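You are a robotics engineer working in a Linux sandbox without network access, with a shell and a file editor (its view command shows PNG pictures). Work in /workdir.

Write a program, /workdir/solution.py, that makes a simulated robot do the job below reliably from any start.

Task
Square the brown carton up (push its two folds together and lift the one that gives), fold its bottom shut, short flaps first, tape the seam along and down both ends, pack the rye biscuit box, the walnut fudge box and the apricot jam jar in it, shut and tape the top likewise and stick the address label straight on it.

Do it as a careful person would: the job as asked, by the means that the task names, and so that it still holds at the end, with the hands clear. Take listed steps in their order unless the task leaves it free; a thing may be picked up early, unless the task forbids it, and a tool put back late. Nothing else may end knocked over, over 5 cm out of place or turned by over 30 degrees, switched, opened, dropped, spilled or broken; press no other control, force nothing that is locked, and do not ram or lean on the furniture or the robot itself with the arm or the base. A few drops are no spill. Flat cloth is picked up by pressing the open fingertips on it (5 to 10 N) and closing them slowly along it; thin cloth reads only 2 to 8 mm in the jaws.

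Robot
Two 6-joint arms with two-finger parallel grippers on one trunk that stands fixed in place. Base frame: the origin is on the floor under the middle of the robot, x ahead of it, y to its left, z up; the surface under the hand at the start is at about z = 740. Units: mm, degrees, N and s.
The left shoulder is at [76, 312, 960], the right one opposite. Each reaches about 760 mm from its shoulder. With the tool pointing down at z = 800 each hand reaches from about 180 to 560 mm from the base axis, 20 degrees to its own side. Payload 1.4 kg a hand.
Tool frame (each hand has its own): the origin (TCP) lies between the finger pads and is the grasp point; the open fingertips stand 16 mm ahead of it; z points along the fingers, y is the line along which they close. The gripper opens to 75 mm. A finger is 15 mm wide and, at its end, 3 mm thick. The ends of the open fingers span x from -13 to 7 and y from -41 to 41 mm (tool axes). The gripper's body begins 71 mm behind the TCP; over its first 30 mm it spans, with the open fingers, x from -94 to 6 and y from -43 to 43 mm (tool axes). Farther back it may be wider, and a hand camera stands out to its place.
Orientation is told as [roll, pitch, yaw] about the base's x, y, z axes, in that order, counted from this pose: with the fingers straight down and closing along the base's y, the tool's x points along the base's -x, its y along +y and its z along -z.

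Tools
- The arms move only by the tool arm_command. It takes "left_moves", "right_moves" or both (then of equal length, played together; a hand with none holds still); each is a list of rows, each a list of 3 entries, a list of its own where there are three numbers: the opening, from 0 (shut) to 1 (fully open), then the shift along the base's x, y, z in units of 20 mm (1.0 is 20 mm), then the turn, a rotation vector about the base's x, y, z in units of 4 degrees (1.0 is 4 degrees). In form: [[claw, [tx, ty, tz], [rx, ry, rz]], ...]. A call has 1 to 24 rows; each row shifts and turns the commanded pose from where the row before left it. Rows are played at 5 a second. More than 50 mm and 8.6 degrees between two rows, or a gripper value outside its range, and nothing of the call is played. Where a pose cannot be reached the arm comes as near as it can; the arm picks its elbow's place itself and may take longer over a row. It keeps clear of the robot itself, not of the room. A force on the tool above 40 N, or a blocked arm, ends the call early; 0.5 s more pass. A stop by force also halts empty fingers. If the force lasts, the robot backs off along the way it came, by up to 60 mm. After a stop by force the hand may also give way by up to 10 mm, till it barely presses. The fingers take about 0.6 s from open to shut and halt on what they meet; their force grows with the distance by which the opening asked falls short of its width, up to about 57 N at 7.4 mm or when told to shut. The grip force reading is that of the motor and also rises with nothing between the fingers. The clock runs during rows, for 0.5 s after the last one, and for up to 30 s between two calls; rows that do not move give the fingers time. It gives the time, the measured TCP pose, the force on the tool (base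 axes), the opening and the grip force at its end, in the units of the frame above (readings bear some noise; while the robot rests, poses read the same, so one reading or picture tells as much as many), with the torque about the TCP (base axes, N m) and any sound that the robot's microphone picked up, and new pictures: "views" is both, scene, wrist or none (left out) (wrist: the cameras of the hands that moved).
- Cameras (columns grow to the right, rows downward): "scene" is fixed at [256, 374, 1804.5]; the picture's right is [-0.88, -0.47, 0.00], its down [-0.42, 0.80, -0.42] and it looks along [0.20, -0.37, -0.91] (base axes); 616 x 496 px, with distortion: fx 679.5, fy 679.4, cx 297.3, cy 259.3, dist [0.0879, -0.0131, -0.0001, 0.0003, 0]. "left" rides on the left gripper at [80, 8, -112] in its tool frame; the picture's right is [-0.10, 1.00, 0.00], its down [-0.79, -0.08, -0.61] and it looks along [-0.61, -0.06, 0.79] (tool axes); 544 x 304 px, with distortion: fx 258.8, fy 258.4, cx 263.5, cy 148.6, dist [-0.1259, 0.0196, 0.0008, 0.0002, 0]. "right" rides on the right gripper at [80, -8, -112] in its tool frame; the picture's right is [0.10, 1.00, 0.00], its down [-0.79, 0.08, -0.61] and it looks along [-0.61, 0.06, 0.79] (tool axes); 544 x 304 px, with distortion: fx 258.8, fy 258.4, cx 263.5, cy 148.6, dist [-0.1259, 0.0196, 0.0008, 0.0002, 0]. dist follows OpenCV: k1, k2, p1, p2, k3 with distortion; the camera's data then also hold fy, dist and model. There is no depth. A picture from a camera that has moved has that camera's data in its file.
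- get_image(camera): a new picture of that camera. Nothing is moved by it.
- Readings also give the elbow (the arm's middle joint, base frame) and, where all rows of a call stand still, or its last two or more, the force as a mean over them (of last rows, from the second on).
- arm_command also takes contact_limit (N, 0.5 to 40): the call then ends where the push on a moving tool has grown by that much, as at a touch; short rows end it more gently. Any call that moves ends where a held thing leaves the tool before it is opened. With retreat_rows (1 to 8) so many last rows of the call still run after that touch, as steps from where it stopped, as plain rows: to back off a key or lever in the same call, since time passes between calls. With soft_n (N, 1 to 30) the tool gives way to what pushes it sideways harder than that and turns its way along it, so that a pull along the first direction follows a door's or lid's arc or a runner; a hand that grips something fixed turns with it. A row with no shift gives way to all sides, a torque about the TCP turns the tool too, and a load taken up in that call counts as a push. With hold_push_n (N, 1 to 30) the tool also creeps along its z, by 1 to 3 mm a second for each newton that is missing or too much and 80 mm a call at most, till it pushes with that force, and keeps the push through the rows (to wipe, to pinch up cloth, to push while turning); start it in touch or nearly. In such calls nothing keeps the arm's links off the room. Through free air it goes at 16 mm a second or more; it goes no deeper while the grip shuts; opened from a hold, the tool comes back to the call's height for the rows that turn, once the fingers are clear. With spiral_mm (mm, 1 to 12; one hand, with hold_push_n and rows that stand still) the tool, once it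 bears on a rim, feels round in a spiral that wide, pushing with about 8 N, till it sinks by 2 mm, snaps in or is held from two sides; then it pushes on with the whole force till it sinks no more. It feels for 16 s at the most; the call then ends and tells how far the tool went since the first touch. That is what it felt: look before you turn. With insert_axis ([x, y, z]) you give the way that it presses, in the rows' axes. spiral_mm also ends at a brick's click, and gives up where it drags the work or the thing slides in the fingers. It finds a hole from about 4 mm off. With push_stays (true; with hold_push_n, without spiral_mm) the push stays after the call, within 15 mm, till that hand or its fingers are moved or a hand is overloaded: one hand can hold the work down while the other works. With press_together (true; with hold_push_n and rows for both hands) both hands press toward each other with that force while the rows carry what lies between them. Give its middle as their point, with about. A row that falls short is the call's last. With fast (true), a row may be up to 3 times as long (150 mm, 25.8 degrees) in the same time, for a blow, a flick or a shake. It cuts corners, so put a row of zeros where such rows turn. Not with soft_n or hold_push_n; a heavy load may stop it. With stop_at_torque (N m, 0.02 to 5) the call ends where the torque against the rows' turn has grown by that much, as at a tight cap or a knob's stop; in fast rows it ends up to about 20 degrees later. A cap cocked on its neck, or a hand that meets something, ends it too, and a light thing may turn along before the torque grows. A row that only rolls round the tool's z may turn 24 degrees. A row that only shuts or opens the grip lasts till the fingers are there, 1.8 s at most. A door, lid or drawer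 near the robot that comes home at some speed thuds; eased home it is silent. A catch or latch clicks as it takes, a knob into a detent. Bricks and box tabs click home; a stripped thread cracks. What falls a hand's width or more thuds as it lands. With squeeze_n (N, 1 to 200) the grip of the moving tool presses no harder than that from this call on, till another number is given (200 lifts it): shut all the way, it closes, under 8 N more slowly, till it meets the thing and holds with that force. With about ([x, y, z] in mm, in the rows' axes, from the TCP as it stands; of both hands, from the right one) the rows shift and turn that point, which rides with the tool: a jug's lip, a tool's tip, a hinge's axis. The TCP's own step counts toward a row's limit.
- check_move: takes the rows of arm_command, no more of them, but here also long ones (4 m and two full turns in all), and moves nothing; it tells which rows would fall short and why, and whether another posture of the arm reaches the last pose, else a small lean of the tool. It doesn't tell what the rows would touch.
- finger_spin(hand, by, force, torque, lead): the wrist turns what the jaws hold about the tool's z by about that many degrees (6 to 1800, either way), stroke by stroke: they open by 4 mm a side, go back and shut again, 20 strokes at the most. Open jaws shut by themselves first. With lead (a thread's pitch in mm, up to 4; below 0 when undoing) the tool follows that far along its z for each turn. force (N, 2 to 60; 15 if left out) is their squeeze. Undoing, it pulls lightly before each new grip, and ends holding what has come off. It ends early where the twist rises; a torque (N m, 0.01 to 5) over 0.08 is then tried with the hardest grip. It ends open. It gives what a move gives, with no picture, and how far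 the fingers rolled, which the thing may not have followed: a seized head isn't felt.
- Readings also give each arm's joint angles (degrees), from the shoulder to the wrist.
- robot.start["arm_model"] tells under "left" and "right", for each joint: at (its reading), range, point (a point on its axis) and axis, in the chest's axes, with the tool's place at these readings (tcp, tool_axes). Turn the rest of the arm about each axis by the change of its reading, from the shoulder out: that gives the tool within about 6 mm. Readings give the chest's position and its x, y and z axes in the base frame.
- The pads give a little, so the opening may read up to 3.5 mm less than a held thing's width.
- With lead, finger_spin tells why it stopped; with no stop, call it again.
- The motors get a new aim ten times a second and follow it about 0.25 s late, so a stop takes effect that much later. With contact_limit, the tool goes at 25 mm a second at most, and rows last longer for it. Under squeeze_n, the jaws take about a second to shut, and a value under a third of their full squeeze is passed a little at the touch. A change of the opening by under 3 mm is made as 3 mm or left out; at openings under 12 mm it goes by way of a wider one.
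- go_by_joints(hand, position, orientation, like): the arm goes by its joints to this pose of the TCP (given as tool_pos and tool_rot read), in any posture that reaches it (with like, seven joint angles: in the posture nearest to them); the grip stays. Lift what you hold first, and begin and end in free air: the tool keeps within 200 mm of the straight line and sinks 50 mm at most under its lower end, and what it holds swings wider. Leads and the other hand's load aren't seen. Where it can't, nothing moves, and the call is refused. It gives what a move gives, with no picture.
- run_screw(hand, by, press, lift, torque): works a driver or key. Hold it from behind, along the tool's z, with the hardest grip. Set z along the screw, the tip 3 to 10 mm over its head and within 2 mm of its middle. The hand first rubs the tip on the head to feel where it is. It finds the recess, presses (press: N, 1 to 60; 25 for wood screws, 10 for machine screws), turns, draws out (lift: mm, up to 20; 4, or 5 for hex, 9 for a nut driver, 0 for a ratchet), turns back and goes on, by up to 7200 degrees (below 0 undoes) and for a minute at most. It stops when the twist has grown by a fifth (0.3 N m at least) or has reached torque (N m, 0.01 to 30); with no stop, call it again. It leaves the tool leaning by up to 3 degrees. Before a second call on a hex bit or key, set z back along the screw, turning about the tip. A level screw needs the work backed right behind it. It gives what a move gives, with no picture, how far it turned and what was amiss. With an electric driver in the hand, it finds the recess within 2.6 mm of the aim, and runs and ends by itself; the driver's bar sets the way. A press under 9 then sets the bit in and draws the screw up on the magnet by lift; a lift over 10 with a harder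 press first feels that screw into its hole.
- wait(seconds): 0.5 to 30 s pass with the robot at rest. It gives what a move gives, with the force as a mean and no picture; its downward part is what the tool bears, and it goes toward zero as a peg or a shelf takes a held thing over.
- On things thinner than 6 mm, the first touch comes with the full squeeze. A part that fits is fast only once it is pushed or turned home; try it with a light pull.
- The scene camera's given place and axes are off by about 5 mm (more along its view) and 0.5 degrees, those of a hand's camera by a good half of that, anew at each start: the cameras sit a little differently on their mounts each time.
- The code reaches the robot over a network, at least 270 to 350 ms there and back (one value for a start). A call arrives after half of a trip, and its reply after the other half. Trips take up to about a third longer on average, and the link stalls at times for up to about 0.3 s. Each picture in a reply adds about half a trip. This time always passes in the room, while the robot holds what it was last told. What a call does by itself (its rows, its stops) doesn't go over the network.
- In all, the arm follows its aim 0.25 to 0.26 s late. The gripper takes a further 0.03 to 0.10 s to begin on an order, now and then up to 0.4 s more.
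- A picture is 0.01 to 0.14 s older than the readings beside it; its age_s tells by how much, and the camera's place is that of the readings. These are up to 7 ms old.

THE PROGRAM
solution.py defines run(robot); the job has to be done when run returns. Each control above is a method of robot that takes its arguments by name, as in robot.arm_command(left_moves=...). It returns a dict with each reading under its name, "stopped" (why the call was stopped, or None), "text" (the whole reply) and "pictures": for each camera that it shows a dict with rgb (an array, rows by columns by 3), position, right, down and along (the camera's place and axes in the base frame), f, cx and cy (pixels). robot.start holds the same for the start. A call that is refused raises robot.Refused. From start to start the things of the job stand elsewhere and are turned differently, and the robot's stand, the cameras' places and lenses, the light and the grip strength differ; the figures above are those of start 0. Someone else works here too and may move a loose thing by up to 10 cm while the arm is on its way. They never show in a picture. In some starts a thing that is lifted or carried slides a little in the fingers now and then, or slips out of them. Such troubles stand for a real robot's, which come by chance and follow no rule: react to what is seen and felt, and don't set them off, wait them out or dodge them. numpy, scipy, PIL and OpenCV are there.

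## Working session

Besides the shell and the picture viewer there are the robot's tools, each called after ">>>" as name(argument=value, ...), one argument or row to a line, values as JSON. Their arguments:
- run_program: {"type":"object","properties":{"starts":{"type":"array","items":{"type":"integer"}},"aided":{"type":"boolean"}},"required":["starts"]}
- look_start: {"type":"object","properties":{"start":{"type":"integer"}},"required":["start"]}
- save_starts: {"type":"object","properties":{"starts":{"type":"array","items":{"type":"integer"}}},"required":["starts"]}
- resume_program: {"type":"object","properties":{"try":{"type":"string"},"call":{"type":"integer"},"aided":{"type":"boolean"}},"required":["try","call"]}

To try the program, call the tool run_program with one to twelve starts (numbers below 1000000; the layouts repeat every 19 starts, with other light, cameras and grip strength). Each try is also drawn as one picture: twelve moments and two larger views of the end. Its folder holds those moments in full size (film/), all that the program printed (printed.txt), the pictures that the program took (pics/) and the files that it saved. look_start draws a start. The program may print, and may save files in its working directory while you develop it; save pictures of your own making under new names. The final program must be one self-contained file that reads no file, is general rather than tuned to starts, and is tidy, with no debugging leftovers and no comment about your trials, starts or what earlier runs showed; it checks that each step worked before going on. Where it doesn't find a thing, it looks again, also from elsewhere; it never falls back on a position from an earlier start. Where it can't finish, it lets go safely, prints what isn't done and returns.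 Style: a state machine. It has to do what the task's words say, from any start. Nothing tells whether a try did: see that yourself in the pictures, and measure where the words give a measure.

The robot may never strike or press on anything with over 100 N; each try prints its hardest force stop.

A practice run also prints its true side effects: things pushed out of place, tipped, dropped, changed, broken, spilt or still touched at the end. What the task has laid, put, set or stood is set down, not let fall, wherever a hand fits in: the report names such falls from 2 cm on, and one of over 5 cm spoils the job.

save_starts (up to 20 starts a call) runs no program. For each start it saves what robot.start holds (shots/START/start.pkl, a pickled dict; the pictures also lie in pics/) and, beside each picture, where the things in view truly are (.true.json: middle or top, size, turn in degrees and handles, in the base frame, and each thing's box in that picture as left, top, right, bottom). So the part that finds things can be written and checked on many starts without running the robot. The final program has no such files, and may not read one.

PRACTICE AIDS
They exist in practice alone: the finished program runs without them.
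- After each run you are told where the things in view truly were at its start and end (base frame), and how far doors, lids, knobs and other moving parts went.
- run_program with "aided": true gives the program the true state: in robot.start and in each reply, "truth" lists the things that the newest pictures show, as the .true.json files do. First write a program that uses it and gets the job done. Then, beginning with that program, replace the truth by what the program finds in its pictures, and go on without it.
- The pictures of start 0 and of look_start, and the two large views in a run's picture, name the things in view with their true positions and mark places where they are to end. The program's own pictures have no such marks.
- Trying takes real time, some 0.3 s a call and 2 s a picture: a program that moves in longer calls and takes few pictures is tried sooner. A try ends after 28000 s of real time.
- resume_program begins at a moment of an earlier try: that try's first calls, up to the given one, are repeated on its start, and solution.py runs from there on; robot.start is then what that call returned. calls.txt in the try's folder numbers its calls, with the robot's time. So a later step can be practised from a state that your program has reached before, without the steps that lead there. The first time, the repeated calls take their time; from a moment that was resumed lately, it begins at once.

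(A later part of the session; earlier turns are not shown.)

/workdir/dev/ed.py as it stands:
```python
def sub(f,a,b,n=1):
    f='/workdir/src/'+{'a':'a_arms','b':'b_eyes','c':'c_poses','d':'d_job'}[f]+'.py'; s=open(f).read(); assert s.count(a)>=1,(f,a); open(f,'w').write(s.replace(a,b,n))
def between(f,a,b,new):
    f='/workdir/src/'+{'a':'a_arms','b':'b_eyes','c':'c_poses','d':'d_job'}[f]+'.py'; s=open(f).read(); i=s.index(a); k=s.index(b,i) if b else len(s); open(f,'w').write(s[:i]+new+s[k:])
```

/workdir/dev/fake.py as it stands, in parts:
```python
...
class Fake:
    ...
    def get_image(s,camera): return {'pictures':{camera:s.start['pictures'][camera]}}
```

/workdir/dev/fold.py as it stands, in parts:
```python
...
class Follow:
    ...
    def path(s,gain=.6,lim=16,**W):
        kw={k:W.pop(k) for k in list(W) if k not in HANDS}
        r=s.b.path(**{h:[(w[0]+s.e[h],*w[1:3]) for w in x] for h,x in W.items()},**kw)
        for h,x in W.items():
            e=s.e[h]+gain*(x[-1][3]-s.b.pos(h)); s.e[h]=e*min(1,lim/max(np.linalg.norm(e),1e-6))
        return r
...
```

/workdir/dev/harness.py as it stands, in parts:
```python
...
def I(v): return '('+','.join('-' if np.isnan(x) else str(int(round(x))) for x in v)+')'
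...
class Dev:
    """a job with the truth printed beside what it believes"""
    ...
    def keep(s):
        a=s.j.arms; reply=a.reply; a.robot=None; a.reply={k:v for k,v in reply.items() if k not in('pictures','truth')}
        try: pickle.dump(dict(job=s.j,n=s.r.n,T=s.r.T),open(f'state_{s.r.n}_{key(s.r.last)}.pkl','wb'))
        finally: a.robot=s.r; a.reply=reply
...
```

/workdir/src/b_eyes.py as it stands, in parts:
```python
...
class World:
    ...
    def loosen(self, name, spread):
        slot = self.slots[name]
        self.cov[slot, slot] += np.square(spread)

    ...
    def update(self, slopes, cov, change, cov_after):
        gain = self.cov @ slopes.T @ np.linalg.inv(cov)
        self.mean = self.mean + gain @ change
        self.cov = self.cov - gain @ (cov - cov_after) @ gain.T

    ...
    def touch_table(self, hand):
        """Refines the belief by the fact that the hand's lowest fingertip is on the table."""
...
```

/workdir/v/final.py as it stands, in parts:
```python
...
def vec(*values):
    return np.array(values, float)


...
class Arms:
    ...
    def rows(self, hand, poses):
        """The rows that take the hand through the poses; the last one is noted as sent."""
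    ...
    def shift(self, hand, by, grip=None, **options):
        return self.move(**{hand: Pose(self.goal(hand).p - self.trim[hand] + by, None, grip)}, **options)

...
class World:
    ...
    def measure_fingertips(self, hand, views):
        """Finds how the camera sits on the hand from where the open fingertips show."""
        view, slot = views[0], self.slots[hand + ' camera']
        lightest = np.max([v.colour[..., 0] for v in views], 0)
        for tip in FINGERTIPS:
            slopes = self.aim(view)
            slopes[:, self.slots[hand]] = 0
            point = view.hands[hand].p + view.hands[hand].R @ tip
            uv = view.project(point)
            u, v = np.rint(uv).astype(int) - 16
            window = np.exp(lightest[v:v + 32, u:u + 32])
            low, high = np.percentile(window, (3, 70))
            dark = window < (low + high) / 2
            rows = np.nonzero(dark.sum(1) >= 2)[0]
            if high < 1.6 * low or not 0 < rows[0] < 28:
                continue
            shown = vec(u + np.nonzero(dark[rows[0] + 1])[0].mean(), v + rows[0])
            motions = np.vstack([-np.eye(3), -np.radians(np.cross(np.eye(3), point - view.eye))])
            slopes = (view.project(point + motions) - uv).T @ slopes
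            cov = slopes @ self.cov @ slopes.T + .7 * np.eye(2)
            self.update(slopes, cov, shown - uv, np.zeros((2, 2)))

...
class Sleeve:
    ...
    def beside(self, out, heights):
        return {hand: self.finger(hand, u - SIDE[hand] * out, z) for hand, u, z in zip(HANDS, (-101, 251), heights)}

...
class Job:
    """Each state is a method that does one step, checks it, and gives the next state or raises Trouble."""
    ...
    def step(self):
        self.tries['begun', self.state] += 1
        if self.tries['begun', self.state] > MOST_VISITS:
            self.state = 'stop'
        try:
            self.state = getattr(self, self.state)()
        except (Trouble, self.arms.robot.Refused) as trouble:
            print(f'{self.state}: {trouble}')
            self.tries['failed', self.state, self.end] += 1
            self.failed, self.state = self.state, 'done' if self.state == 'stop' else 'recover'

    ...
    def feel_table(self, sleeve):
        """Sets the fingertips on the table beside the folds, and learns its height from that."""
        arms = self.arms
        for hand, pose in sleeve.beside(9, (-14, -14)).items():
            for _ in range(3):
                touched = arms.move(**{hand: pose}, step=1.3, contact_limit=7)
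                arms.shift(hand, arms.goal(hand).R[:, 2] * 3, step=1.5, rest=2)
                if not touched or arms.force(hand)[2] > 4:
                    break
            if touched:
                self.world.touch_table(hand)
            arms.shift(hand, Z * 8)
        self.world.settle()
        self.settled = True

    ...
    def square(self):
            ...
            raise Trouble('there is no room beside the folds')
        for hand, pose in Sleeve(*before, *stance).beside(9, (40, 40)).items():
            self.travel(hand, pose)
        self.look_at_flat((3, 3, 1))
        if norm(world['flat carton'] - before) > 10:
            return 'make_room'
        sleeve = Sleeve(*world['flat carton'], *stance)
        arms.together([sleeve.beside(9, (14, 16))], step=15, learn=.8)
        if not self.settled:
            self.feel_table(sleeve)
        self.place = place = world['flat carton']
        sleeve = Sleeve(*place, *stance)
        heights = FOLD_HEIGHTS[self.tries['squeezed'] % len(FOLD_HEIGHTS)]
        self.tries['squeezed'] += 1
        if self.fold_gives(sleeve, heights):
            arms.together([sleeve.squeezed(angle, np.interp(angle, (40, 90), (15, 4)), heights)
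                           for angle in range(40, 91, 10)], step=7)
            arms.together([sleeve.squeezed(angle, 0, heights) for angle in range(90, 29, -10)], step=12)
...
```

View /workdir/runs/151_start176/film.png

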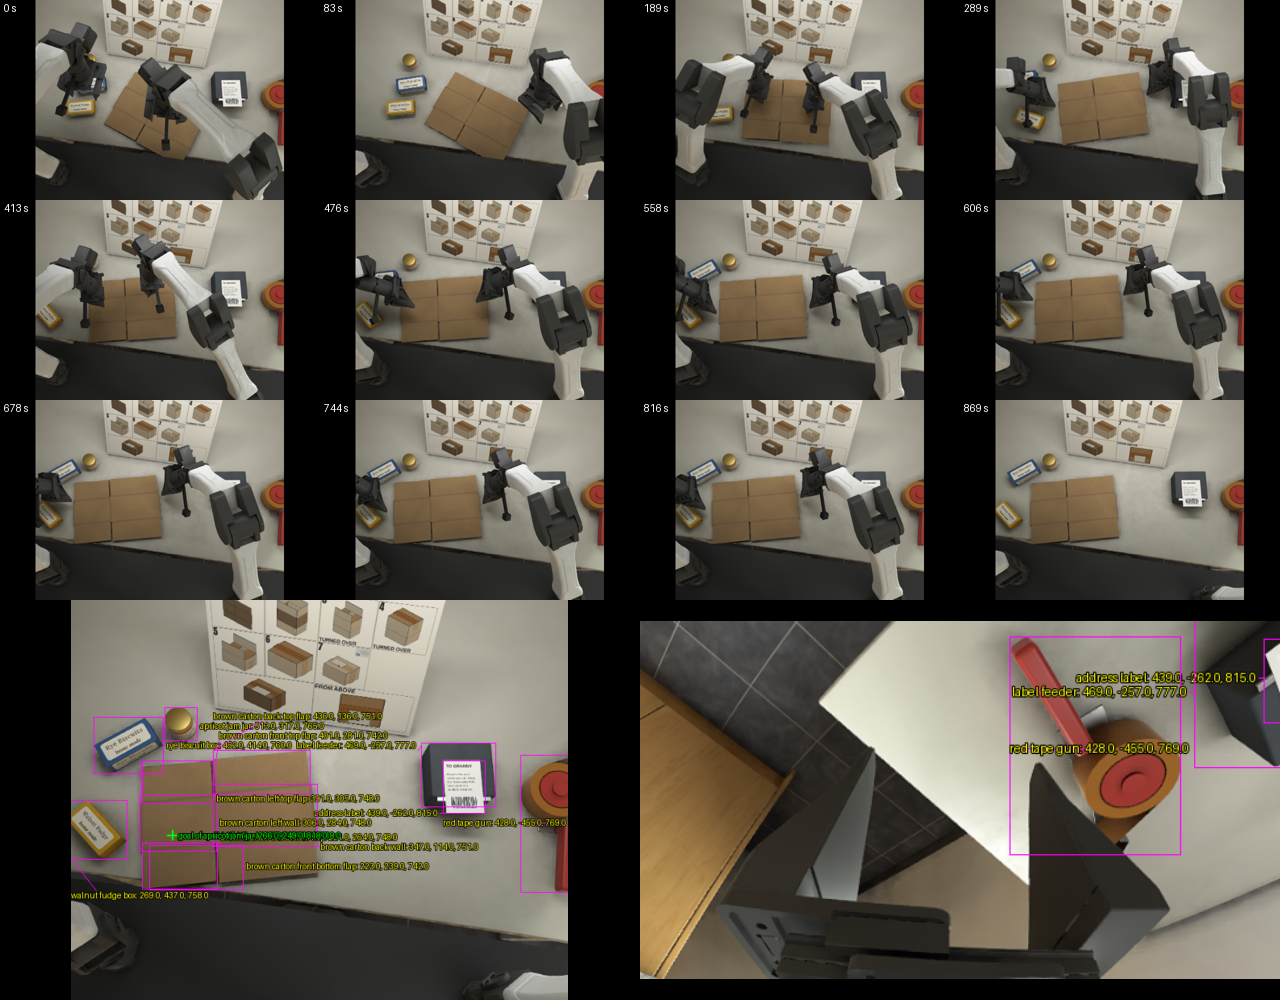

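View /workdir/runs/151_start183/film.png

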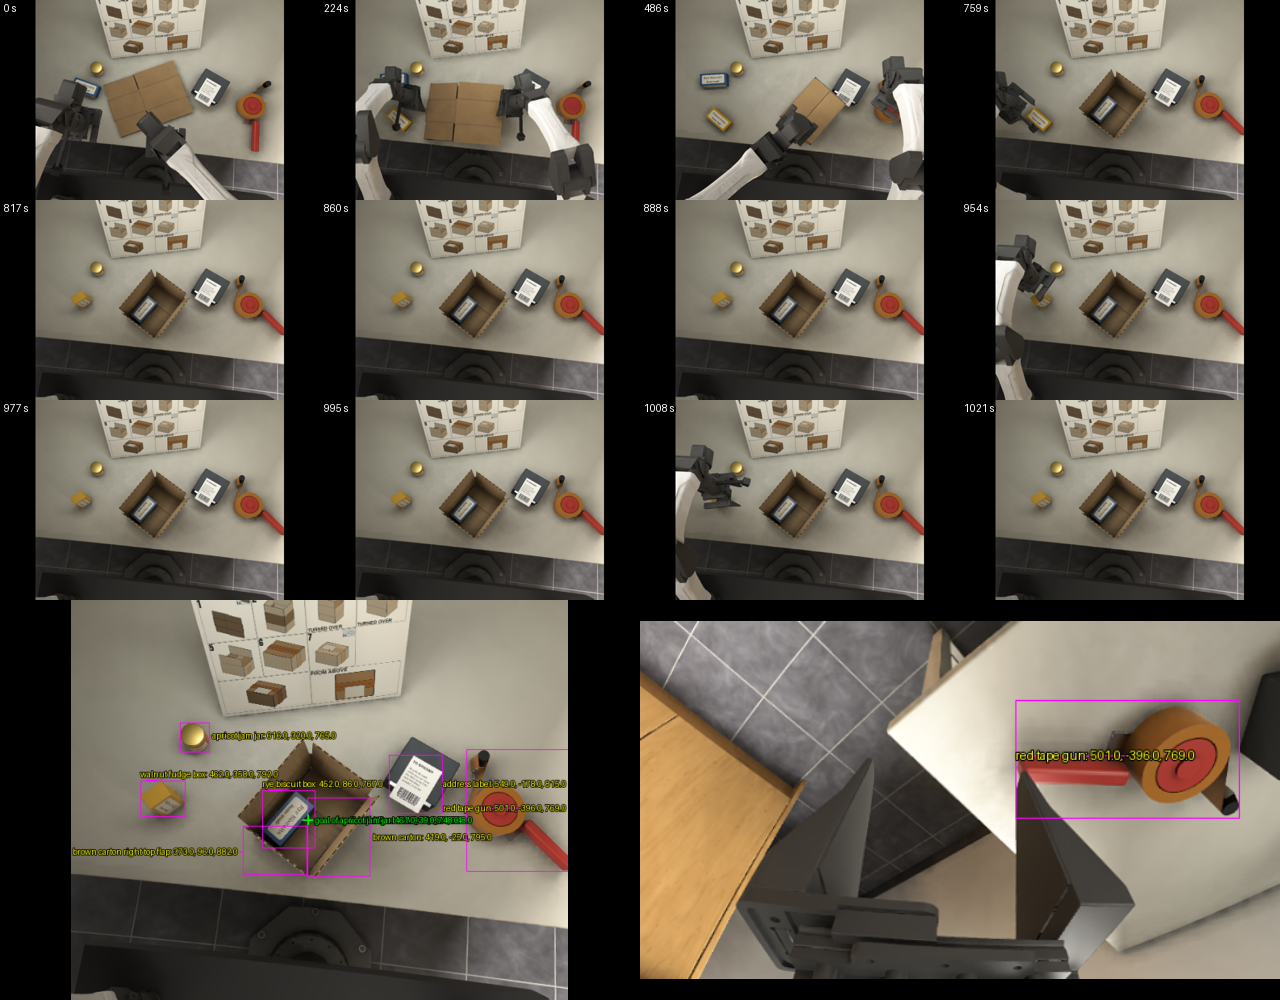

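```bash
cd /workdir/dev; python - <<'E'
from ed import *
sub('b',"""            rows = np.nonzero(dark.sum(1) >= 2)[0]
            if high < 1.6 * low or not 0 < rows[0] < 28:
                continue
            shown = vec(u + np.nonzero(dark[rows[0] + 1])[0].mean(), v + rows[0])
""","""            wide = dark.sum(1) >= 2
            row = np.argmax(wide[:-1] & wide[1:])
            if high < 1.6 * low or not 0 < row < 28:
                continue
            shown = vec(u + np.nonzero(dark[row + 1])[0].mean(), v + row)
""")
sub('d',"except (Trouble, self.arms.robot.Refused) as trouble:","except (Trouble, self.arms.robot.Refused, ArithmeticError, LookupError, ValueError) as trouble:")
E
cd ..; cat > solution.py <<'E'
import sys; sys.path.insert(0,'/workdir/dev')
from harness import *
def run(robot):
    d=Dev(robot,spy=()); j=d.j; P=d.P
    fg=P.Job.fold_gives
    def f(self,sleeve,heights):
        o=fg(self,sleeve,heights); d.r.get_image(camera='scene'); T=d.r.T
        print('  squeeze',d.r.n,heights,'felt',{k:round(v,1) for k,v in sleeve.felt.items()},'floor',round(sleeve.floor,1),o,I(self.world['flat carton']),I(T['left wall']['centre']))
        return o
    P.Job.fold_gives=f
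    for _ in range(16):
        j.step(); d.keep()
        if j.state in('overbend','done') or j.tries['squeezed']>=5: break
    print(j.state,j.arms.offsets)
E
sed -n 64,135p src/c_poses.py
```

```text
class Sleeve:
    """The carton while it lies: u runs from its left fold to the right one, v away from the robot."""

    def __init__(self, x, y, yaw, along=0, tilts=((0, 30), (0, 30))):
        self.u, self.v = heading(yaw), heading(yaw + 90)
        self.origin = vec(x, y, TABLE) + self.v * along
        self.upright = rot(Z, yaw + 90) @ DOWN
        self.pitch = {hand: rot(self.u, pitch) for hand, (pitch, _) in zip(HANDS, tilts)}
        self.lean = {hand: lean for hand, (_, lean) in zip(HANDS, tilts)}
        self.felt, self.floor = {hand: 0 for hand in HANDS}, 0

    def edge(self, hand, R):
        return vec(np.interp(R[2, 0], (-.1, .1), (7, -13)), -3 * SIDE[hand], 16)

    def finger(self, hand, u, z, force=0):
        """The leading edge of a shut hand's fingertips at that place, pushing toward the other hand."""
        side = SIDE[hand]
        R = self.pitch[hand] @ rot(self.v, -side * self.lean[hand]) @ self.upright
        point = self.origin + self.u * (u + self.felt[hand]) + Z * (z + self.floor * (hand == 'left'))
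        return touching(hand, point, R, side * force * self.u, 0, self.edge(hand, R))

    def beside(self, out, heights):
        return {hand: self.finger(hand, u - SIDE[hand] * out, z) for hand, u, z in zip(HANDS, (-101, 251), heights)}

    def squeezed(self, angle, force, heights):
        """Both folds pushed together, where their layers meet, while the right one rises."""
        return {'left': self.finger('left', -101 + .3 * force, heights[0], force),
                'right': self.finger('right', 101 + 150 * cos(angle) - .3 * force,
                                     heights[1] + 150 * sin(angle) - 5 - angle / 12, force)}

    def on_top(self, hand):
        u = -20 if hand == 'left' else 150
        return self.origin + self.u * u + Z * (10 + u / 100)

    def pressing(self, z, forces=None):
        """Both hands on top of the flat carton."""
        return {hand: touching(hand, self.on_top(hand) + Z * z,
                               self.pitch[hand] @ rot(self.v, -SIDE[hand] * 12) @ self.upright,
                               forces[hand] if forces else -.01 * Z) for hand in HANDS}

    def astride(self, angle, shift, press=0, out=0):
        """The right hand's fingers on both sides of the raised fold."""
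        R = rot(self.v, 24) @ self.pitch['right'] @ self.upright
        u = shift + out + 103 + 150 * cos(angle) - min(12 * cos(angle) / sin(angle), 5)
        tip = vec(np.interp(R[2, 0], (-.1, .1), (7, -13)), -22, 16)
        return Pose(self.origin + self.u * u + Z * (150 * sin(angle) - 11 - press) - R @ tip, R, 44 / OPENING)

    def opened(self, angle, shift):
        return {'left': self.finger('left', shift - 102, np.interp(angle, (40, 90), (7, 18)), 2),
                'right': self.astride(angle, shift, np.interp(angle, (40, 80), (8, 0)))}


def upper_hinge(x, y, yaw, angle):
    """The hinge of the lying carton's upper flap on the robot's side."""
    return vec(x, y, TABLE + 1 + 2 * WIDE * sin(angle)) + heading(yaw) * WIDE * cos(angle) - heading(yaw + 90) * 53


def flap_pinch(hinge, azimuth, angle, grip=0, reach=52):
    """The right hand on a flap that leans toward it, at that angle over the level."""
    along = heading(azimuth, angle)
    return Pose(hinge - along * reach, frame(along, x=heading(azimuth - 90)), grip)


def scooping(hinge, azimuth, dip):
    """The right hand's lower finger gets under a level flap; then the fingers shut and bend it up between them."""
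    R = flap_pinch(hinge, azimuth, dip).R

    def tip_at(finger, out, up, gap):
        tip = R[:, 2] * 16 + finger * heading(azimuth, dip - 90) * gap / 2
        return Pose(hinge - heading(azimuth) * out + Z * up - tip, R, gap / OPENING)

    return ([tip_at(-1, out, up, 64) for out, up in ((92, 35), (92, -14), (66, -24))]
```

>>> run_program(
  starts=[176,177],
  aided=true,
)

```text
start 176: the program ran to its end; ended at 310 s after 159 calls; force stops 0; side effects: none; picture: runs/152_start176/film.png
truly, at the start (base frame, mm): brown carton middle [350.0, 81.0, 742.0], turned -110.0 degrees; rye biscuit box middle [416.0, 293.0, 760.0], turned -73.0 degrees; brown carton inside top [306.0, 97.0, 818.0], turned -110.0 degrees; walnut fudge box middle [315.0, 315.0, 758.0], turned -76.0 degrees; apricot jam jar middle [513.0, 317.0, 765.0], turned -59.0 degrees; address label middle [439.0, -262.0, 815.0], turned -82.0 degrees; brown carton back wall middle [298.0, -60.0, 751.0], turned to 178.0 degrees (shut 90.0, open 0.0); brown carton back bottom flap middle [212.0, -28.0, 751.0], turned to 0.0 degrees (shut 90.0, open 0.0); brown carton left bottom flap middle [277.0, 135.0, 748.0], turned to 0.0 degrees (shut 90.0, open 0.0); brown carton back top flap middle [384.0, -91.0, 751.0], turned to 0.0 degrees (shut 90.0, open 0.0); brown carton front bottom flap middle [265.0, 113.0, 742.0], turned to 0.0 degrees (shut 90.0, open 0.0); brown carton left wall middle [359.0, 105.0, 748.0], turned to 2.0 degrees (shut 90.0, open 0.0); brown carton front top flap middle [436.0, 49.0, 742.0], turned to 0.0 degrees (shut 90.0, open 0.0); brown carton left top flap middle [441.0, 74.0, 748.0], turned to 0.0 degrees (shut 90.0, open 0.0); label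 feeder middle [469.0, -257.0, 777.0], turned -82.0 degrees; parcel leaflet middle [660.0, 48.0, 873.0], turned -91.0 degrees
truly, at the end (base frame, mm): brown carton middle [364.0, 163.0, 742.0], turned -95.0 degrees; rye biscuit box middle [417.0, 413.0, 760.0], turned -73.0 degrees; brown carton inside top [317.0, 167.0, 818.0], turned -95.0 degrees; walnut fudge box middle [313.0, 322.0, 758.0], turned -98.0 degrees; apricot jam jar middle [513.0, 317.0, 765.0], turned -59.0 degrees; address label middle [439.0, -262.0, 815.0], turned -82.0 degrees; brown carton left wall middle [366.0, 188.0, 748.0], turned to 2.0 degrees (shut 90.0, open 0.0); brown carton right wall middle [350.0, -12.0, 744.0], turned to 2.0 degrees (shut 90.0, open 0.0); brown carton left bottom flap middle [279.0, 195.0, 748.0], turned to 0.0 degrees (shut 90.0, open 0.0); brown carton back wall middle [352.0, 14.0, 751.0], turned to 178.0 degrees (shut 90.0, open 0.0); brown carton right bottom flap middle [263.0, -4.0, 744.0], turned to 0.1 degrees (shut 90.0, open 0.0); brown carton left top flap middle [453.0, 181.0, 748.0], turned to 0.0 degrees (shut 90.0, open 0.0); brown carton front bottom flap middle [273.0, 170.0, 742.0], turned to 0.0 degrees (shut 90.0, open 0.0); brown carton right top flap middle [437.0, -18.0, 744.0], turned to 0.0 degrees (shut 90.0, open 0.0); brown carton back bottom flap middle [261.0, 21.0, 751.0], turned to 0.0 degrees (shut 90.0, open 0.0); brown carton front top flap middle [455.0, 156.0, 742.0], turned to 0.0 degrees (shut 90.0, open 0.0)
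truly, parts that move: brown carton back wall turns from 90 (shut) to 0 (open) degrees: 178 at the start, 178 to 178 on the way, 178 at the end; brown carton back bottom flap turns from 90 (shut) to 0 (open) degrees: 0 at the start, 0 to 0 on the way, 0 at the end; brown carton left bottom flap turns from 90 (shut) to 0 (open) degrees: 0 at the start, 0 to 0 on the way, 0 at the end; brown carton back top flap turns from 90 (shut) to 0 (open) degrees: 0 at the start, 0 to 0 on the way, 0 at the end; brown carton front bottom flap turns from 90 (shut) to 0 (open) degrees: 0 at the start, 0 to 0 on the way, 0 at the end; brown carton left wall turns from 90 (shut) to 0 (open) degrees: 2 at the start, 2 to 2 on the way, 2 at the end; brown carton front top flap turns from 90 (shut) to 0 (open) degrees: 0 at the start, 0 to 0 on the way, 0 at the end; brown carton left top flap turns from 90 (shut) to 0 (open) degrees: 0 at the start, 0 to 0 on the way, 0 at the end
  squeeze 104 (3.2, 7.6) felt {'left': np.float64(9.9), 'right': np.float64(-10.6)} floor 0.0 False (350,138,-93) (361,160,748)
  squeeze 117 (3.2, 9) felt {'left': np.float64(9.2), 'right': np.float64(-7.8)} floor 0.0 False (350,148,-93) (363,168,748)
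  squeeze 130 (4.4, 7.6) felt {'left': np.float64(9.0), 'right': np.float64(-9.5)} floor 0.0 False (351,154,-93) (364,175,748)
  squeeze 143 (3.2, 6.2) felt {'left': np.float64(8.0), 'right': np.float64(-8.3)} floor 0.0 False (352,162,-93) (365,181,748)
  squeeze 156 (4.4, 9.3) felt {'left': np.float64(11.4), 'right': np.float64(-9.2)} floor 0.0 False (353,169,-93) (366,188,748)
make_room {'left': array([-1.3,  1.2,  0.9,  1.4,  1.8, -1.5]), 'right': array([ 1.9, -0.1, -0.2, -1.2, -0.6, -1.4])}

start 177: the program ran to its end; ended at 220 s after 91 calls; force stops 0; side effects: parcel is still touched; picture: runs/152_start177/film.png
truly, at the start (base frame, mm): brown carton middle [398.0, 174.0, 742.0], turned -99.0 degrees; rye biscuit box middle [452.0, 360.0, 760.0], turned 74.0 degrees; brown carton inside top [352.0, 181.0, 818.0], turned -99.0 degrees; walnut fudge box middle [319.0, 391.0, 758.0], turned 123.0 degrees; apricot jam jar middle [542.0, 354.0, 765.0], turned -88.0 degrees; address label middle [516.0, -134.0, 815.0], turned -96.0 degrees; brown carton back bottom flap middle [284.0, 40.0, 751.0], turned to 0.0 degrees (shut 90.0, open 0.0); brown carton back wall middle [374.0, 26.0, 751.0], turned to 178.0 degrees (shut 90.0, open 0.0); brown carton back top flap middle [464.0, 11.0, 751.0], turned to 0.0 degrees (shut 90.0, open 0.0); brown carton front bottom flap middle [308.0, 188.0, 742.0], turned to 0.0 degrees (shut 90.0, open 0.0); brown carton left bottom flap middle [316.0, 212.0, 748.0], turned to 0.0 degrees (shut 90.0, open 0.0); brown carton left wall middle [402.0, 198.0, 748.0], turned to 2.0 degrees (shut 90.0, open 0.0); brown carton front top flap middle [488.0, 159.0, 742.0], turned to 0.0 degrees (shut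 90.0, open 0.0); brown carton left top flap middle [489.0, 184.0, 748.0], turned to 0.0 degrees (shut 90.0, open 0.0); label feeder middle [547.0, -137.0, 777.0], turned -96.0 degrees; red tape gun middle [428.0, -324.0, 769.0], turned 13.0 degrees
truly, at the end (base frame, mm): brown carton middle [399.0, 170.0, 742.0], turned -100.0 degrees; rye biscuit box middle [450.0, 451.0, 760.0], turned 75.0 degrees; brown carton inside top [353.0, 178.0, 818.0], turned -100.0 degrees; walnut fudge box middle [319.0, 391.0, 758.0], turned 123.0 degrees; apricot jam jar middle [540.0, 413.0, 765.0], turned -88.0 degrees; address label middle [516.0, -134.0, 815.0], turned -96.0 degrees; brown carton left wall middle [405.0, 204.0, 781.0], turned to 28.8 degrees (shut 90.0, open 0.0); brown carton left bottom flap middle [319.0, 220.0, 781.0], turned to 0.0 degrees (shut 90.0, open 0.0); brown carton left top flap middle [491.0, 188.0, 781.0], turned to 1.4 degrees (shut 90.0, open 0.0); brown carton front bottom flap middle [309.0, 186.0, 742.0], turned to 0.7 degrees (shut 90.0, open 0.0); brown carton right wall middle [370.0, 5.0, 778.0], turned to 28.8 degrees (shut 90.0, open 0.0); brown carton back wall middle [376.0, 40.0, 818.0], turned to 151.2 degrees (shut 90.0, open 0.0); brown carton front top flap middle [489.0, 154.0, 742.0], turned to 0.2 degrees (shut 90.0, open 0.0); brown carton right bottom flap middle [284.0, 21.0, 778.0], turned to -0.0 degrees (shut 90.0, open 0.0); brown carton back bottom flap middle [286.0, 56.0, 818.0], turned to 0.0 degrees (shut 90.0, open 0.0); brown carton right top flap middle [456.0, -10.0, 778.0], turned to -0.0 degrees (shut 90.0, open 0.0)
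truly, parts that move: brown carton back bottom flap turns from 90 (shut) to 0 (open) degrees: 0 at the start, 0 to 0 on the way, 0 at the end; brown carton back wall turns from 90 (shut) to 0 (open) degrees: 178 at the start, 79.6 to 178 on the way, 151.2 at the end; brown carton back top flap turns from 90 (shut) to 0 (open) degrees: 0 at the start, 0 to 0 on the way, 0 at the end; brown carton front bottom flap turns from 90 (shut) to 0 (open) degrees: 0 at the start, 0 to 0.7 on the way, 0.7 at the end; brown carton left bottom flap turns from 90 (shut) to 0 (open) degrees: 0 at the start, 0 to 0 on the way, 0 at the end; brown carton left wall turns from 90 (shut) to 0 (open) degrees: 2 at the start, 2 to 100.4 on the way, 28.8 at the end; brown carton front top flap turns from 90 (shut) to 0 (open) degrees: 0 at the start, 0 to 0.2 on the way, 0.2 at the end; brown carton left top flap turns from 90 (shut) to 0 (open) degrees: 0 at the start, 0 to 3.2 on the way, 1.4 at the end
  squeeze 85 (3.2, 7.6) felt {'left': np.float64(4.6), 'right': np.float64(-2.5)} floor 0.0 True (402,176,-99) (405,206,782)
overbend {'left': array([ 0.8,  0.3, -0.6, -0.6,  1.9, -2.6]), 'right': array([ 0.5,  0. , -0.7, -1. ,  0.2, -1.4])}
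```

```bash
cd /workdir; awk '($1>=80 && $1<=118) || /look/' runs/152_start176/log.txt | cut -c1-170 | sed -n 1,90p; grep -n "def touch_table" -A16 src/b_eyes.py; cat runs/152_start176/states.txt; ls runs/152_start176/pics | tr '\n' ' ' | cut -c1-1500
```

```text
 [41] look walnut  0.40 true(315,315,-76) err(-14,7,3) l18/55 s23/45 s23/45 l16/55 l17/55 s23/45
 [44] look walnut  0.78 true(315,315,-76) err(-19,10,2) l28/33 s0/3
 [54] look rye bis 0.42 true(416,293,-73) err(-16,11,3) l20/61 s23/45 s23/45 l20/61 l20/61 s23/45
 [57] look rye bis 0.78 true(416,293,-73) err(-19,14,3) l46/46 s0/12
 [76] look flat ca 0.65 true(349,126,-90) err(-10,10,2) s84/196 l70/84 r76/83
82 make_room t204 |l (316,159,762) e(0,-5,2) F(-1,-2,5) g0 |r (344,-15,767) e(0,2,5) F(-1,-3,10) g0 
83 make_room t207 |l (352,158,761) e(-16,0,2) F(-5,1,6) g0 |r (340,-14,767) e(-1,5,6) F(2,1,10) g0 
84 make_room t209 |l (349,156,759) e(-2,-1,0) F(2,1,5) g0 |r (340,-14,768) e(-1,6,6) F(2,0,11) g0 
85 make_room t212 |l (333,156,855) e(-1,-1,-1) F(-2,0,-1) g0 |r (340,-16,855) e(-1,-1,-3) F(0,0,-1) g0 
 [88] look flat ca 0.70 true(359,126,-95) err(-9,12,2) s103/191 l73/84 r76/84
89 square t216 |l (356,256,793) e(-2,-2,1) F(2,0,1) g0 
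90 square t219 |r (340,-134,792) e(0,-1,-3) F(0,1,-2) g0 
 [93] look flat ca 0.62 true(359,126,-95) err(-9,12,2) s159/270 l81/116 r94/142
94 square t222 |l (359,257,766) e(-1,-3,1) F(-1,0,2) g0 |r (338,-134,772) e(-1,-2,-1) F(0,0,3) g0 
95 square t227 |l (358,257,747) e(0,0,0) F(2,2,1) g0 
96 square t229 |l (358,257,747) e(0,1,2) F(2,4,7) g0 
97 square t230 |l (357,255,751) e(-1,0,-1) F(2,1,-2) g0 
98 square t233 |r (337,-134,755) e(0,0,0) F(0,-2,4) g0 
99 square t235 |r (337,-133,754) e(-1,-1,1) F(-10,-10,21) g0 
100 square t236 |r (339,-132,760) e(1,0,-1) F(0,-1,-2) g0 
101 square t237 |l (358,261,753) e(-2,0,-3) F(-2,0,-1) g0 |r (340,-130,760) e(-1,-1,0) F(-2,-2,1) g0 
102 square t240 |l (357,238,763) e(0,1,-2) F(1,1,-1) g0 |r (343,-111,764) e(0,-1,-2) F(-1,0,-1) g0 
103 square t242 |l (357,254,790) e(-1,-1,-3) F(2,1,-1) g0 |r (343,-127,793) e(1,0,-1) F(0,0,-1) g0 
 [107] look flat ca 0.60 true(359,135,-95) err(-9,12,2) s151/276 l80/129 r100/154
 [107] look lying c 0.63 true(359,135,-95,-,-) err(-9,16,2,-,-) s139/227 l67/99 r69/137
108 square t248 |l (341,267,790) e(-1,-1,-2) F(3,1,-2) g0 
109 square t249 |r (331,-123,794) e(2,0,0) F(-2,-1,1) g0 
 [112] look flat ca 0.65 true(359,135,-95) err(-9,13,2) s152/269 l83/112 r85/121
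113 square t253 |l (342,269,768) e(-1,-1,-1) F(0,0,1) g0 |r (328,-122,771) e(1,0,0) F(-1,1,2) g0 
114 square t254 |l (343,268,757) e(-1,-1,0) F(-1,1,1) g0 |r (328,-120,758) e(0,1,0) F(0,0,2) g0 
115 square t257 |l (340,249,760) e(-1,1,-2) F(-1,0,1) g0 |r (333,-104,763) e(0,-2,-3) F(0,1,0) g0 
116 square t259 |l (340,264,787) e(-1,-1,-3) F(3,0,-1) g0 |r (333,-120,792) e(1,0,-1) F(0,1,-2) g0 
 [120] look flat ca 0.63 true(360,143,-95) err(-9,12,2) s156/274 l72/98 r84/124
 [120] look lying c 0.70 true(360,143,-95,-,-) err(-9,15,2,-,-) s144/230 l72/86 r67/112
 [125] look flat ca 0.60 true(360,143,-95) err(-9,11,2) s152/266 l73/98 r65/119
 [133] look flat ca 0.65 true(362,150,-95) err(-10,12,2) s148/261 l72/87 r84/126
 [133] look lying c 0.71 true(362,150,-95,-,-) err(-10,15,2,-,-) s139/223 l70/84 r71/114
 [138] look flat ca 0.64 true(362,150,-95) err(-10,12,2) s149/265 l73/84 r66/118
 [146] look flat ca 0.64 true(363,156,-95) err(-10,12,2) s144/263 l74/89 r87/123
 [146] look lying c 0.70 true(363,156,-95,-,-) err(-10,15,2,-,-) s137/220 l70/83 r70/113
 [151] look flat ca 0.64 true(363,156,-95) err(-10,13,2) s145/266 l72/87 r77/120
 [159] look flat ca 0.62 true(364,163,-95) err(-10,13,2) s138/261 l74/85 r80/124
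 [159] look lying c 0.67 true(364,163,-95,-,-) err(-10,15,2,-,-) s134/217 l73/86 r60/109
508:    def touch_table(self, hand):
509-        """Refines the belief by the fact that the hand's lowest fingertip is on the table."""
510-        reading = self.arms.reading(hand)
511-        q = solve(hand, reading.p, reading.R)[0] + self[hand]
512-        p, R, points, axes = (part[0] for part in chain(hand, q))
513-        tip = p + R @ tip_corner(R, -Z, reading.grip)
514-        slopes = np.zeros((1, len(self.mean)))
515-        slopes[0, self.slots[hand]] = np.radians(np.cross(axes, tip - points)[:, 2])
516-        miss = TABLE - tip[2] - .07 * self.arms.force(hand)[2]
517-        if abs(miss) < 5:
518-            self.update(slopes, slopes @ self.cov @ slopes.T + .2, vec(miss), np.zeros((1, 1)))
519-
520-    def measure_fingertips(self, hand, views):
521-        """Finds how the camera sits on the hand from where the open fingertips show."""
522-        view, slot = views[0], self.slots[hand + ' camera']
523-        lightest = np.max([v.colour[..., 0] for v in views], 0)
524-        for tip in FINGERTIPS:
000_left.json 000_left.png 000_right.json 000_right.png 000_scene.json 000_scene.png 004_scene.json 004_scene.png 007_left.json 007_left.png 011_left.json 011_left.png 015_left.json 015_left.png 018_left.json 018_left.png 022_left.json 022_left.png 026_left.json 026_left.png 031_right.json 031_right.png 035_right.json 035_right.png 039_right.json 039_right.png 042_right.json 042_right.png 046_right.json 046_right.png 050_right.json 050_right.png 056_left.json 056_left.png 057_scene.json 057_scene.png 059_left.json 059_left.png 060_scene.json 060_scene.png 071_left.json 071_left.png 072_scene.json 072_scene.png 074_left.json 074_left.png 075_scene.json 075_scene.png 087_scene.json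 087_scene.png 088_left.json 088_left.png 089_right.json 089_right.png 095_scene.json 095_scene.png 096_left.json 096_left.png 097_right.json 097_right.png 100_scene.json 100_scene.png 101_left.json 101_left.png 102_right.json 102_right.png 108_scene.json 108_scene.png 109_left.json 109_left.png 110_right.json 110_right.png 113_scene.json 113_scene.png 114_left.json 114_left.png 115_right.json 115_right.png 127_scene.json 127_scene.png 128_scene.json 128_scene.png 129_left.json 129_left.png 130_right.json 130_right.png 133_scene.json 133_scene.png 134_left.json 134_left.png 135_right.json 135_right.png 140_scene.json 140_scene.png 141_scene.json 141_scene.png 142_left.json 142_left.png 143_right.json 143_right.png 146_scene.json 146_scene.png 147_left.json 147_left.png 148_right.json 148_right.png 153cat: runs/152_start176/states.txt: No such file or directory
```

```bash
cd /workdir/dev; python - <<'E'
from ed import *
sub('b','''    def touch_table(self, hand):
        """Refines the belief by the fact that the hand's lowest fingertip is on the table."""
''','''    def touch_table(self, hand, highest):
        """Refines the belief by the hand's lowest fingertip being on the table, unless it has met something higher."""
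''')
sub('b',"        if abs(miss) < 5:\n            self.update(slopes, slopes @ self.cov @ slopes.T + .2,","        if miss > -highest:\n            self.update(slopes, slopes @ self.cov @ slopes.T + .2,")
sub('d',"sleeve.beside(9, (-14, -14)).items():","sleeve.beside(14 if self.settled else 9, (-18, -18)).items():")
sub('d',"""            if touched:
                self.world.touch_table(hand)
            arms.shift(hand, Z * 8)
""","""            if touched:
                self.world.loosen(hand, np.full(6, .3 if self.settled else .1))
                self.world.touch_table(hand, 12 if self.settled else 5)
            arms.shift(hand, Z * 8)
""")
sub('d',"        if not self.settled:\n            self.feel_table(sleeve)","        if self.tries['squeezed'] % 4 == 0:\n            self.feel_table(sleeve)")
E
cd ..; grep -n "settled" src/*.py; grep -n "def loosen" -A8 src/b_eyes.py;  grep -n "def put" -A14 src/b_eyes.py; grep -n "def update" -A10 src/b_eyes.py; sed -n 225,262p src/b_eyes.py; grep -n "^MODELS" -B2 -A12 src/b_eyes.py; grep -n "def locate" -A48 src/b_eyes.py; grep -n "GOODS\|COLOURS" src/*.py
```

```text
src/d_job.py:58:        self.leaflet, self.place, self.settled = None, None, False
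src/d_job.py:378:        for hand, pose in sleeve.beside(14 if self.settled else 9, (-18, -18)).items():
src/d_job.py:385:                self.world.loosen(hand, np.full(6, .3 if self.settled else .1))
src/d_job.py:386:                self.world.touch_table(hand, 12 if self.settled else 5)
src/d_job.py:389:        self.settled = True
404:    def loosen(self, name, spread):
405-        slot = self.slots[name]
406-        self.cov[slot, slot] += np.square(spread)
407-
408-    def belief(self):
409-        return self.mean.copy(), self.cov.copy()
410-
411-    def believe(self, belief):
412-        size = len(belief[0])
393:    def put(self, name, value, spread):
394-        if name not in self.slots:
395-            self.slots[name] = np.arange(len(value)) + len(self.mean)
396-            self.mean, self.cov = np.pad(self.mean, (0, len(value))), np.pad(self.cov, (0, len(value)))
397-        slot = self.slots[name]
398-        self.mean[slot] = value
399-        self.cov[slot, :] = self.cov[:, slot] = 0
400-        self.cov[slot, slot] = np.square(spread)
401-        if name in MODELS and name not in self.things:
402-            self.things.append(name)
403-
404-    def loosen(self, name, spread):
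405-        slot = self.slots[name]
406-        self.cov[slot, slot] += np.square(spread)
407-
453:    def update(self, slopes, cov, change, cov_after):
454-        gain = self.cov @ slopes.T @ np.linalg.inv(cov)
455-        self.mean = self.mean + gain @ change
456-        self.cov = self.cov - gain @ (cov - cov_after) @ gain.T
457-
458-    def observe(self, view, names, trial=False):
459-        """Refines the belief by the things' edges; gives for each how many were found, and of how many."""
460-        slopes = np.vstack([self.aim(view)] + [np.eye(len(self.mean))[self.slots[name]] for name in names])
461-        view.hidden += self.blocks(*names)
462-        mean = np.concatenate([np.zeros(6)] + [self[name] for name in names])
463-        cov = slopes @ self.cov @ slopes.T + np.diag(np.r_[np.repeat(view.play, 3) ** 2, np.full(len(mean) - 6, 1e-6)])
# ---------------------------------------------------------------- what is in the room

LONG, WIDE, FLAP = 101., 77., 75.  # from the carton's middle to its hinges; the flaps' length
RIM = {'bottom': 922., 'top': 848.}  # height of the long hinges with that end up
GOODS = {'rye biscuit box': (115, 55, 40), 'walnut fudge box': (105, 52, 36), 'apricot jam jar': (54, 54, 50)}
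RYE, FUDGE, JAR = GOODS
COLOURS = {RYE: 'blue', FUDGE: 'yellow', JAR: 'yellow'}
ROLLER = vec(141.5, -50.5, 0)  # from the middle of the gun
HANDLE = vec(-175, 33.5, -5)  # where the hand holds the gun, from the roller
GUN = drum((38, 8, 2), 54, 49, 'roll') + [block((-83, -17, 0), (138, 21, 28), 'red')]
LABEL = vec(0, -30, 75)  # from the foot of the feeder
LEAFLET = [block((0, 76, 128), (450, 40, 305), 'white', rot(X, -27)), block((0, 115, 30), (430, 160, 60), 'white')]


def standing(blocks):
    return lambda x, y, yaw: moved(blocks, vec(x, y, TABLE), rot(Z, yaw))


def carton(skew, upper, lower):
    """Walls and flaps about the carton's middle, in the axes: near end, left side, up.

    The flaps come in the order near, far, left, right; None leaves them out.
    """
    across = vec(sin(skew), cos(skew), 0)
    blocks = []
    walls = ((X * LONG, across * WIDE, 4), (-X * LONG, across * WIDE, 4),
             (across * WIDE, X * LONG, 0), (-across * WIDE, X * LONG, 0))
    for i, (mid, half, lower_by) in enumerate(walls):
        out = np.cross(unit(half), Z)
        out *= np.sign(out @ mid)
        height = 53 - lower_by
        blocks.append(sheet(mid - half - Z * height, 2 * half, Z * 2 * height))
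        for up, angles in ((Z, upper), (-Z, lower)):
            if angles is not None:
                along = half - unit(half) * 2
                blocks.append(sheet(mid - along + up * height, 2 * along,
                                    FLAP * (up * cos(angles[i]) - out * sin(angles[i]))))
    return blocks
293-
294-
295:MODELS = {
296-    'flat carton': standing(flat_carton()),
297-    'lying carton': lying_carton,
298-    'bottom': upright_carton('bottom'),
299-    'carton on end': carton_on_end,
300-    'top': upright_carton('top'),
301-    RYE: standing([block((0, 0, 19.7), (113.5, 53.5, 39.4), 'blue')]),
302-    FUDGE: standing([block((0, 0, 17.7), (103.5, 50.5, 35.4), 'yellow')]),
303-    JAR: standing(drum((0, 0, 44.5), 25.5, 10, 'gold') + drum((0, 0, 19), 24.5, 38, 'other')),
304-    'feeder': standing([block((0, 4, 37), (119, 109, 74), 'dark'), block(LABEL, (70, 105, .4), 'white')]),
305-    'label': lambda x, y, z, azimuth, dip: [block(vec(x, y, z) - heading(azimuth, dip) * 52.5, (70, .4, 105), 'white',
306-                                                  frame(heading(azimuth, dip), x=heading(azimuth - 90)))],
307-    'gun': standing(moved(GUN, Z * 29, np.eye(3))),
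483:    def locate(self, view, name, spread=(10, 10, 6)):
484-        """Looks for a thing where it was and wherever it seems to be; tells whether it was found."""
485-        self.aim(view)
486-        known = name in self.things
487-        before = self.belief()
488-        places = [self[name]] if known else []
489-        if name in PATTERNS:
490-            places += search(view, name, self.blocks(name), *places)
491-        else:
492-            places.append(search_outline(view, MODELS[name], self[name], self.blocks(name)))
493-        best = (4, None)
494-        for place in places:
495-            self.put(name, place, spread)
496-            found, count = self.observe(view, [name], trial=True)[name]
497-            if found > .3 * count and found > best[0] * 1.1:
498-                best = (found, place)
499-        if best[1] is not None:
500-            self.put(name, best[1], spread)
501-            self.observe(view, [name])
502-        elif known:
503-            self.believe(before)
504-        else:
505-            self.forget(name)
506-        return best[1] is not None
507-
508-    def touch_table(self, hand, highest):
509-        """Refines the belief by the hand's lowest fingertip being on the table, unless it has met something higher."""
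510-        reading = self.arms.reading(hand)
511-        q = solve(hand, reading.p, reading.R)[0] + self[hand]
512-        p, R, points, axes = (part[0] for part in chain(hand, q))
513-        tip = p + R @ tip_corner(R, -Z, reading.grip)
514-        slopes = np.zeros((1, len(self.mean)))
515-        slopes[0, self.slots[hand]] = np.radians(np.cross(axes, tip - points)[:, 2])
516-        miss = TABLE - tip[2] - .07 * self.arms.force(hand)[2]
517-        if miss > -highest:
518-            self.update(slopes, slopes @ self.cov @ slopes.T + .2, vec(miss), np.zeros((1, 1)))
519-
520-    def measure_fingertips(self, hand, views):
521-        """Finds how the camera sits on the hand from where the open fingertips show."""
522-        view, slot = views[0], self.slots[hand + ' camera']
523-        lightest = np.max([v.colour[..., 0] for v in views], 0)
524-        for tip in FINGERTIPS:
525-            slopes = self.aim(view)
526-            slopes[:, self.slots[hand]] = 0
527-            point = view.hands[hand].p + view.hands[hand].R @ tip
528-            uv = view.project(point)
529-            u, v = np.rint(uv).astype(int) - 16
530-            window = np.exp(lightest[v:v + 32, u:u + 32])
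531-            low, high = np.percentile(window, (3, 70))
src/b_eyes.py:229:GOODS = {'rye biscuit box': (115, 55, 40), 'walnut fudge box': (105, 52, 36), 'apricot jam jar': (54, 54, 50)}
src/b_eyes.py:230:RYE, FUDGE, JAR = GOODS
src/b_eyes.py:231:COLOURS = {RYE: 'blue', FUDGE: 'yellow', JAR: 'yellow'}
src/c_poses.py:58:    past, height, dip = (-5, 32, 54) if name == JAR else (GOODS[name][0] / 2 - 15, 28, 80)
src/d_job.py:38:TASKS = ('square the carton up', 'fold and tape the bottom', *(f'pack the {name}' for name in GOODS),
src/d_job.py:185:        world, hand = self.world, 'left' if name in GOODS else 'right'
src/d_job.py:333:        for name in sorted(GOODS, key=lambda name: self.world[name][0]):
src/d_job.py:348:        with world.without(*GOODS):
src/d_job.py:1034:        if not -10 < self.arms.gap('left') - GOODS[name][1] < 15:
src/d_job.py:1068:        return view.share(COLOURS[name], np.array([spots]))[0] > (.3 if name == JAR else .05)
src/d_job.py:1071:        return next((name for name in GOODS if f'pack the {name}' in self.todo), None)
```

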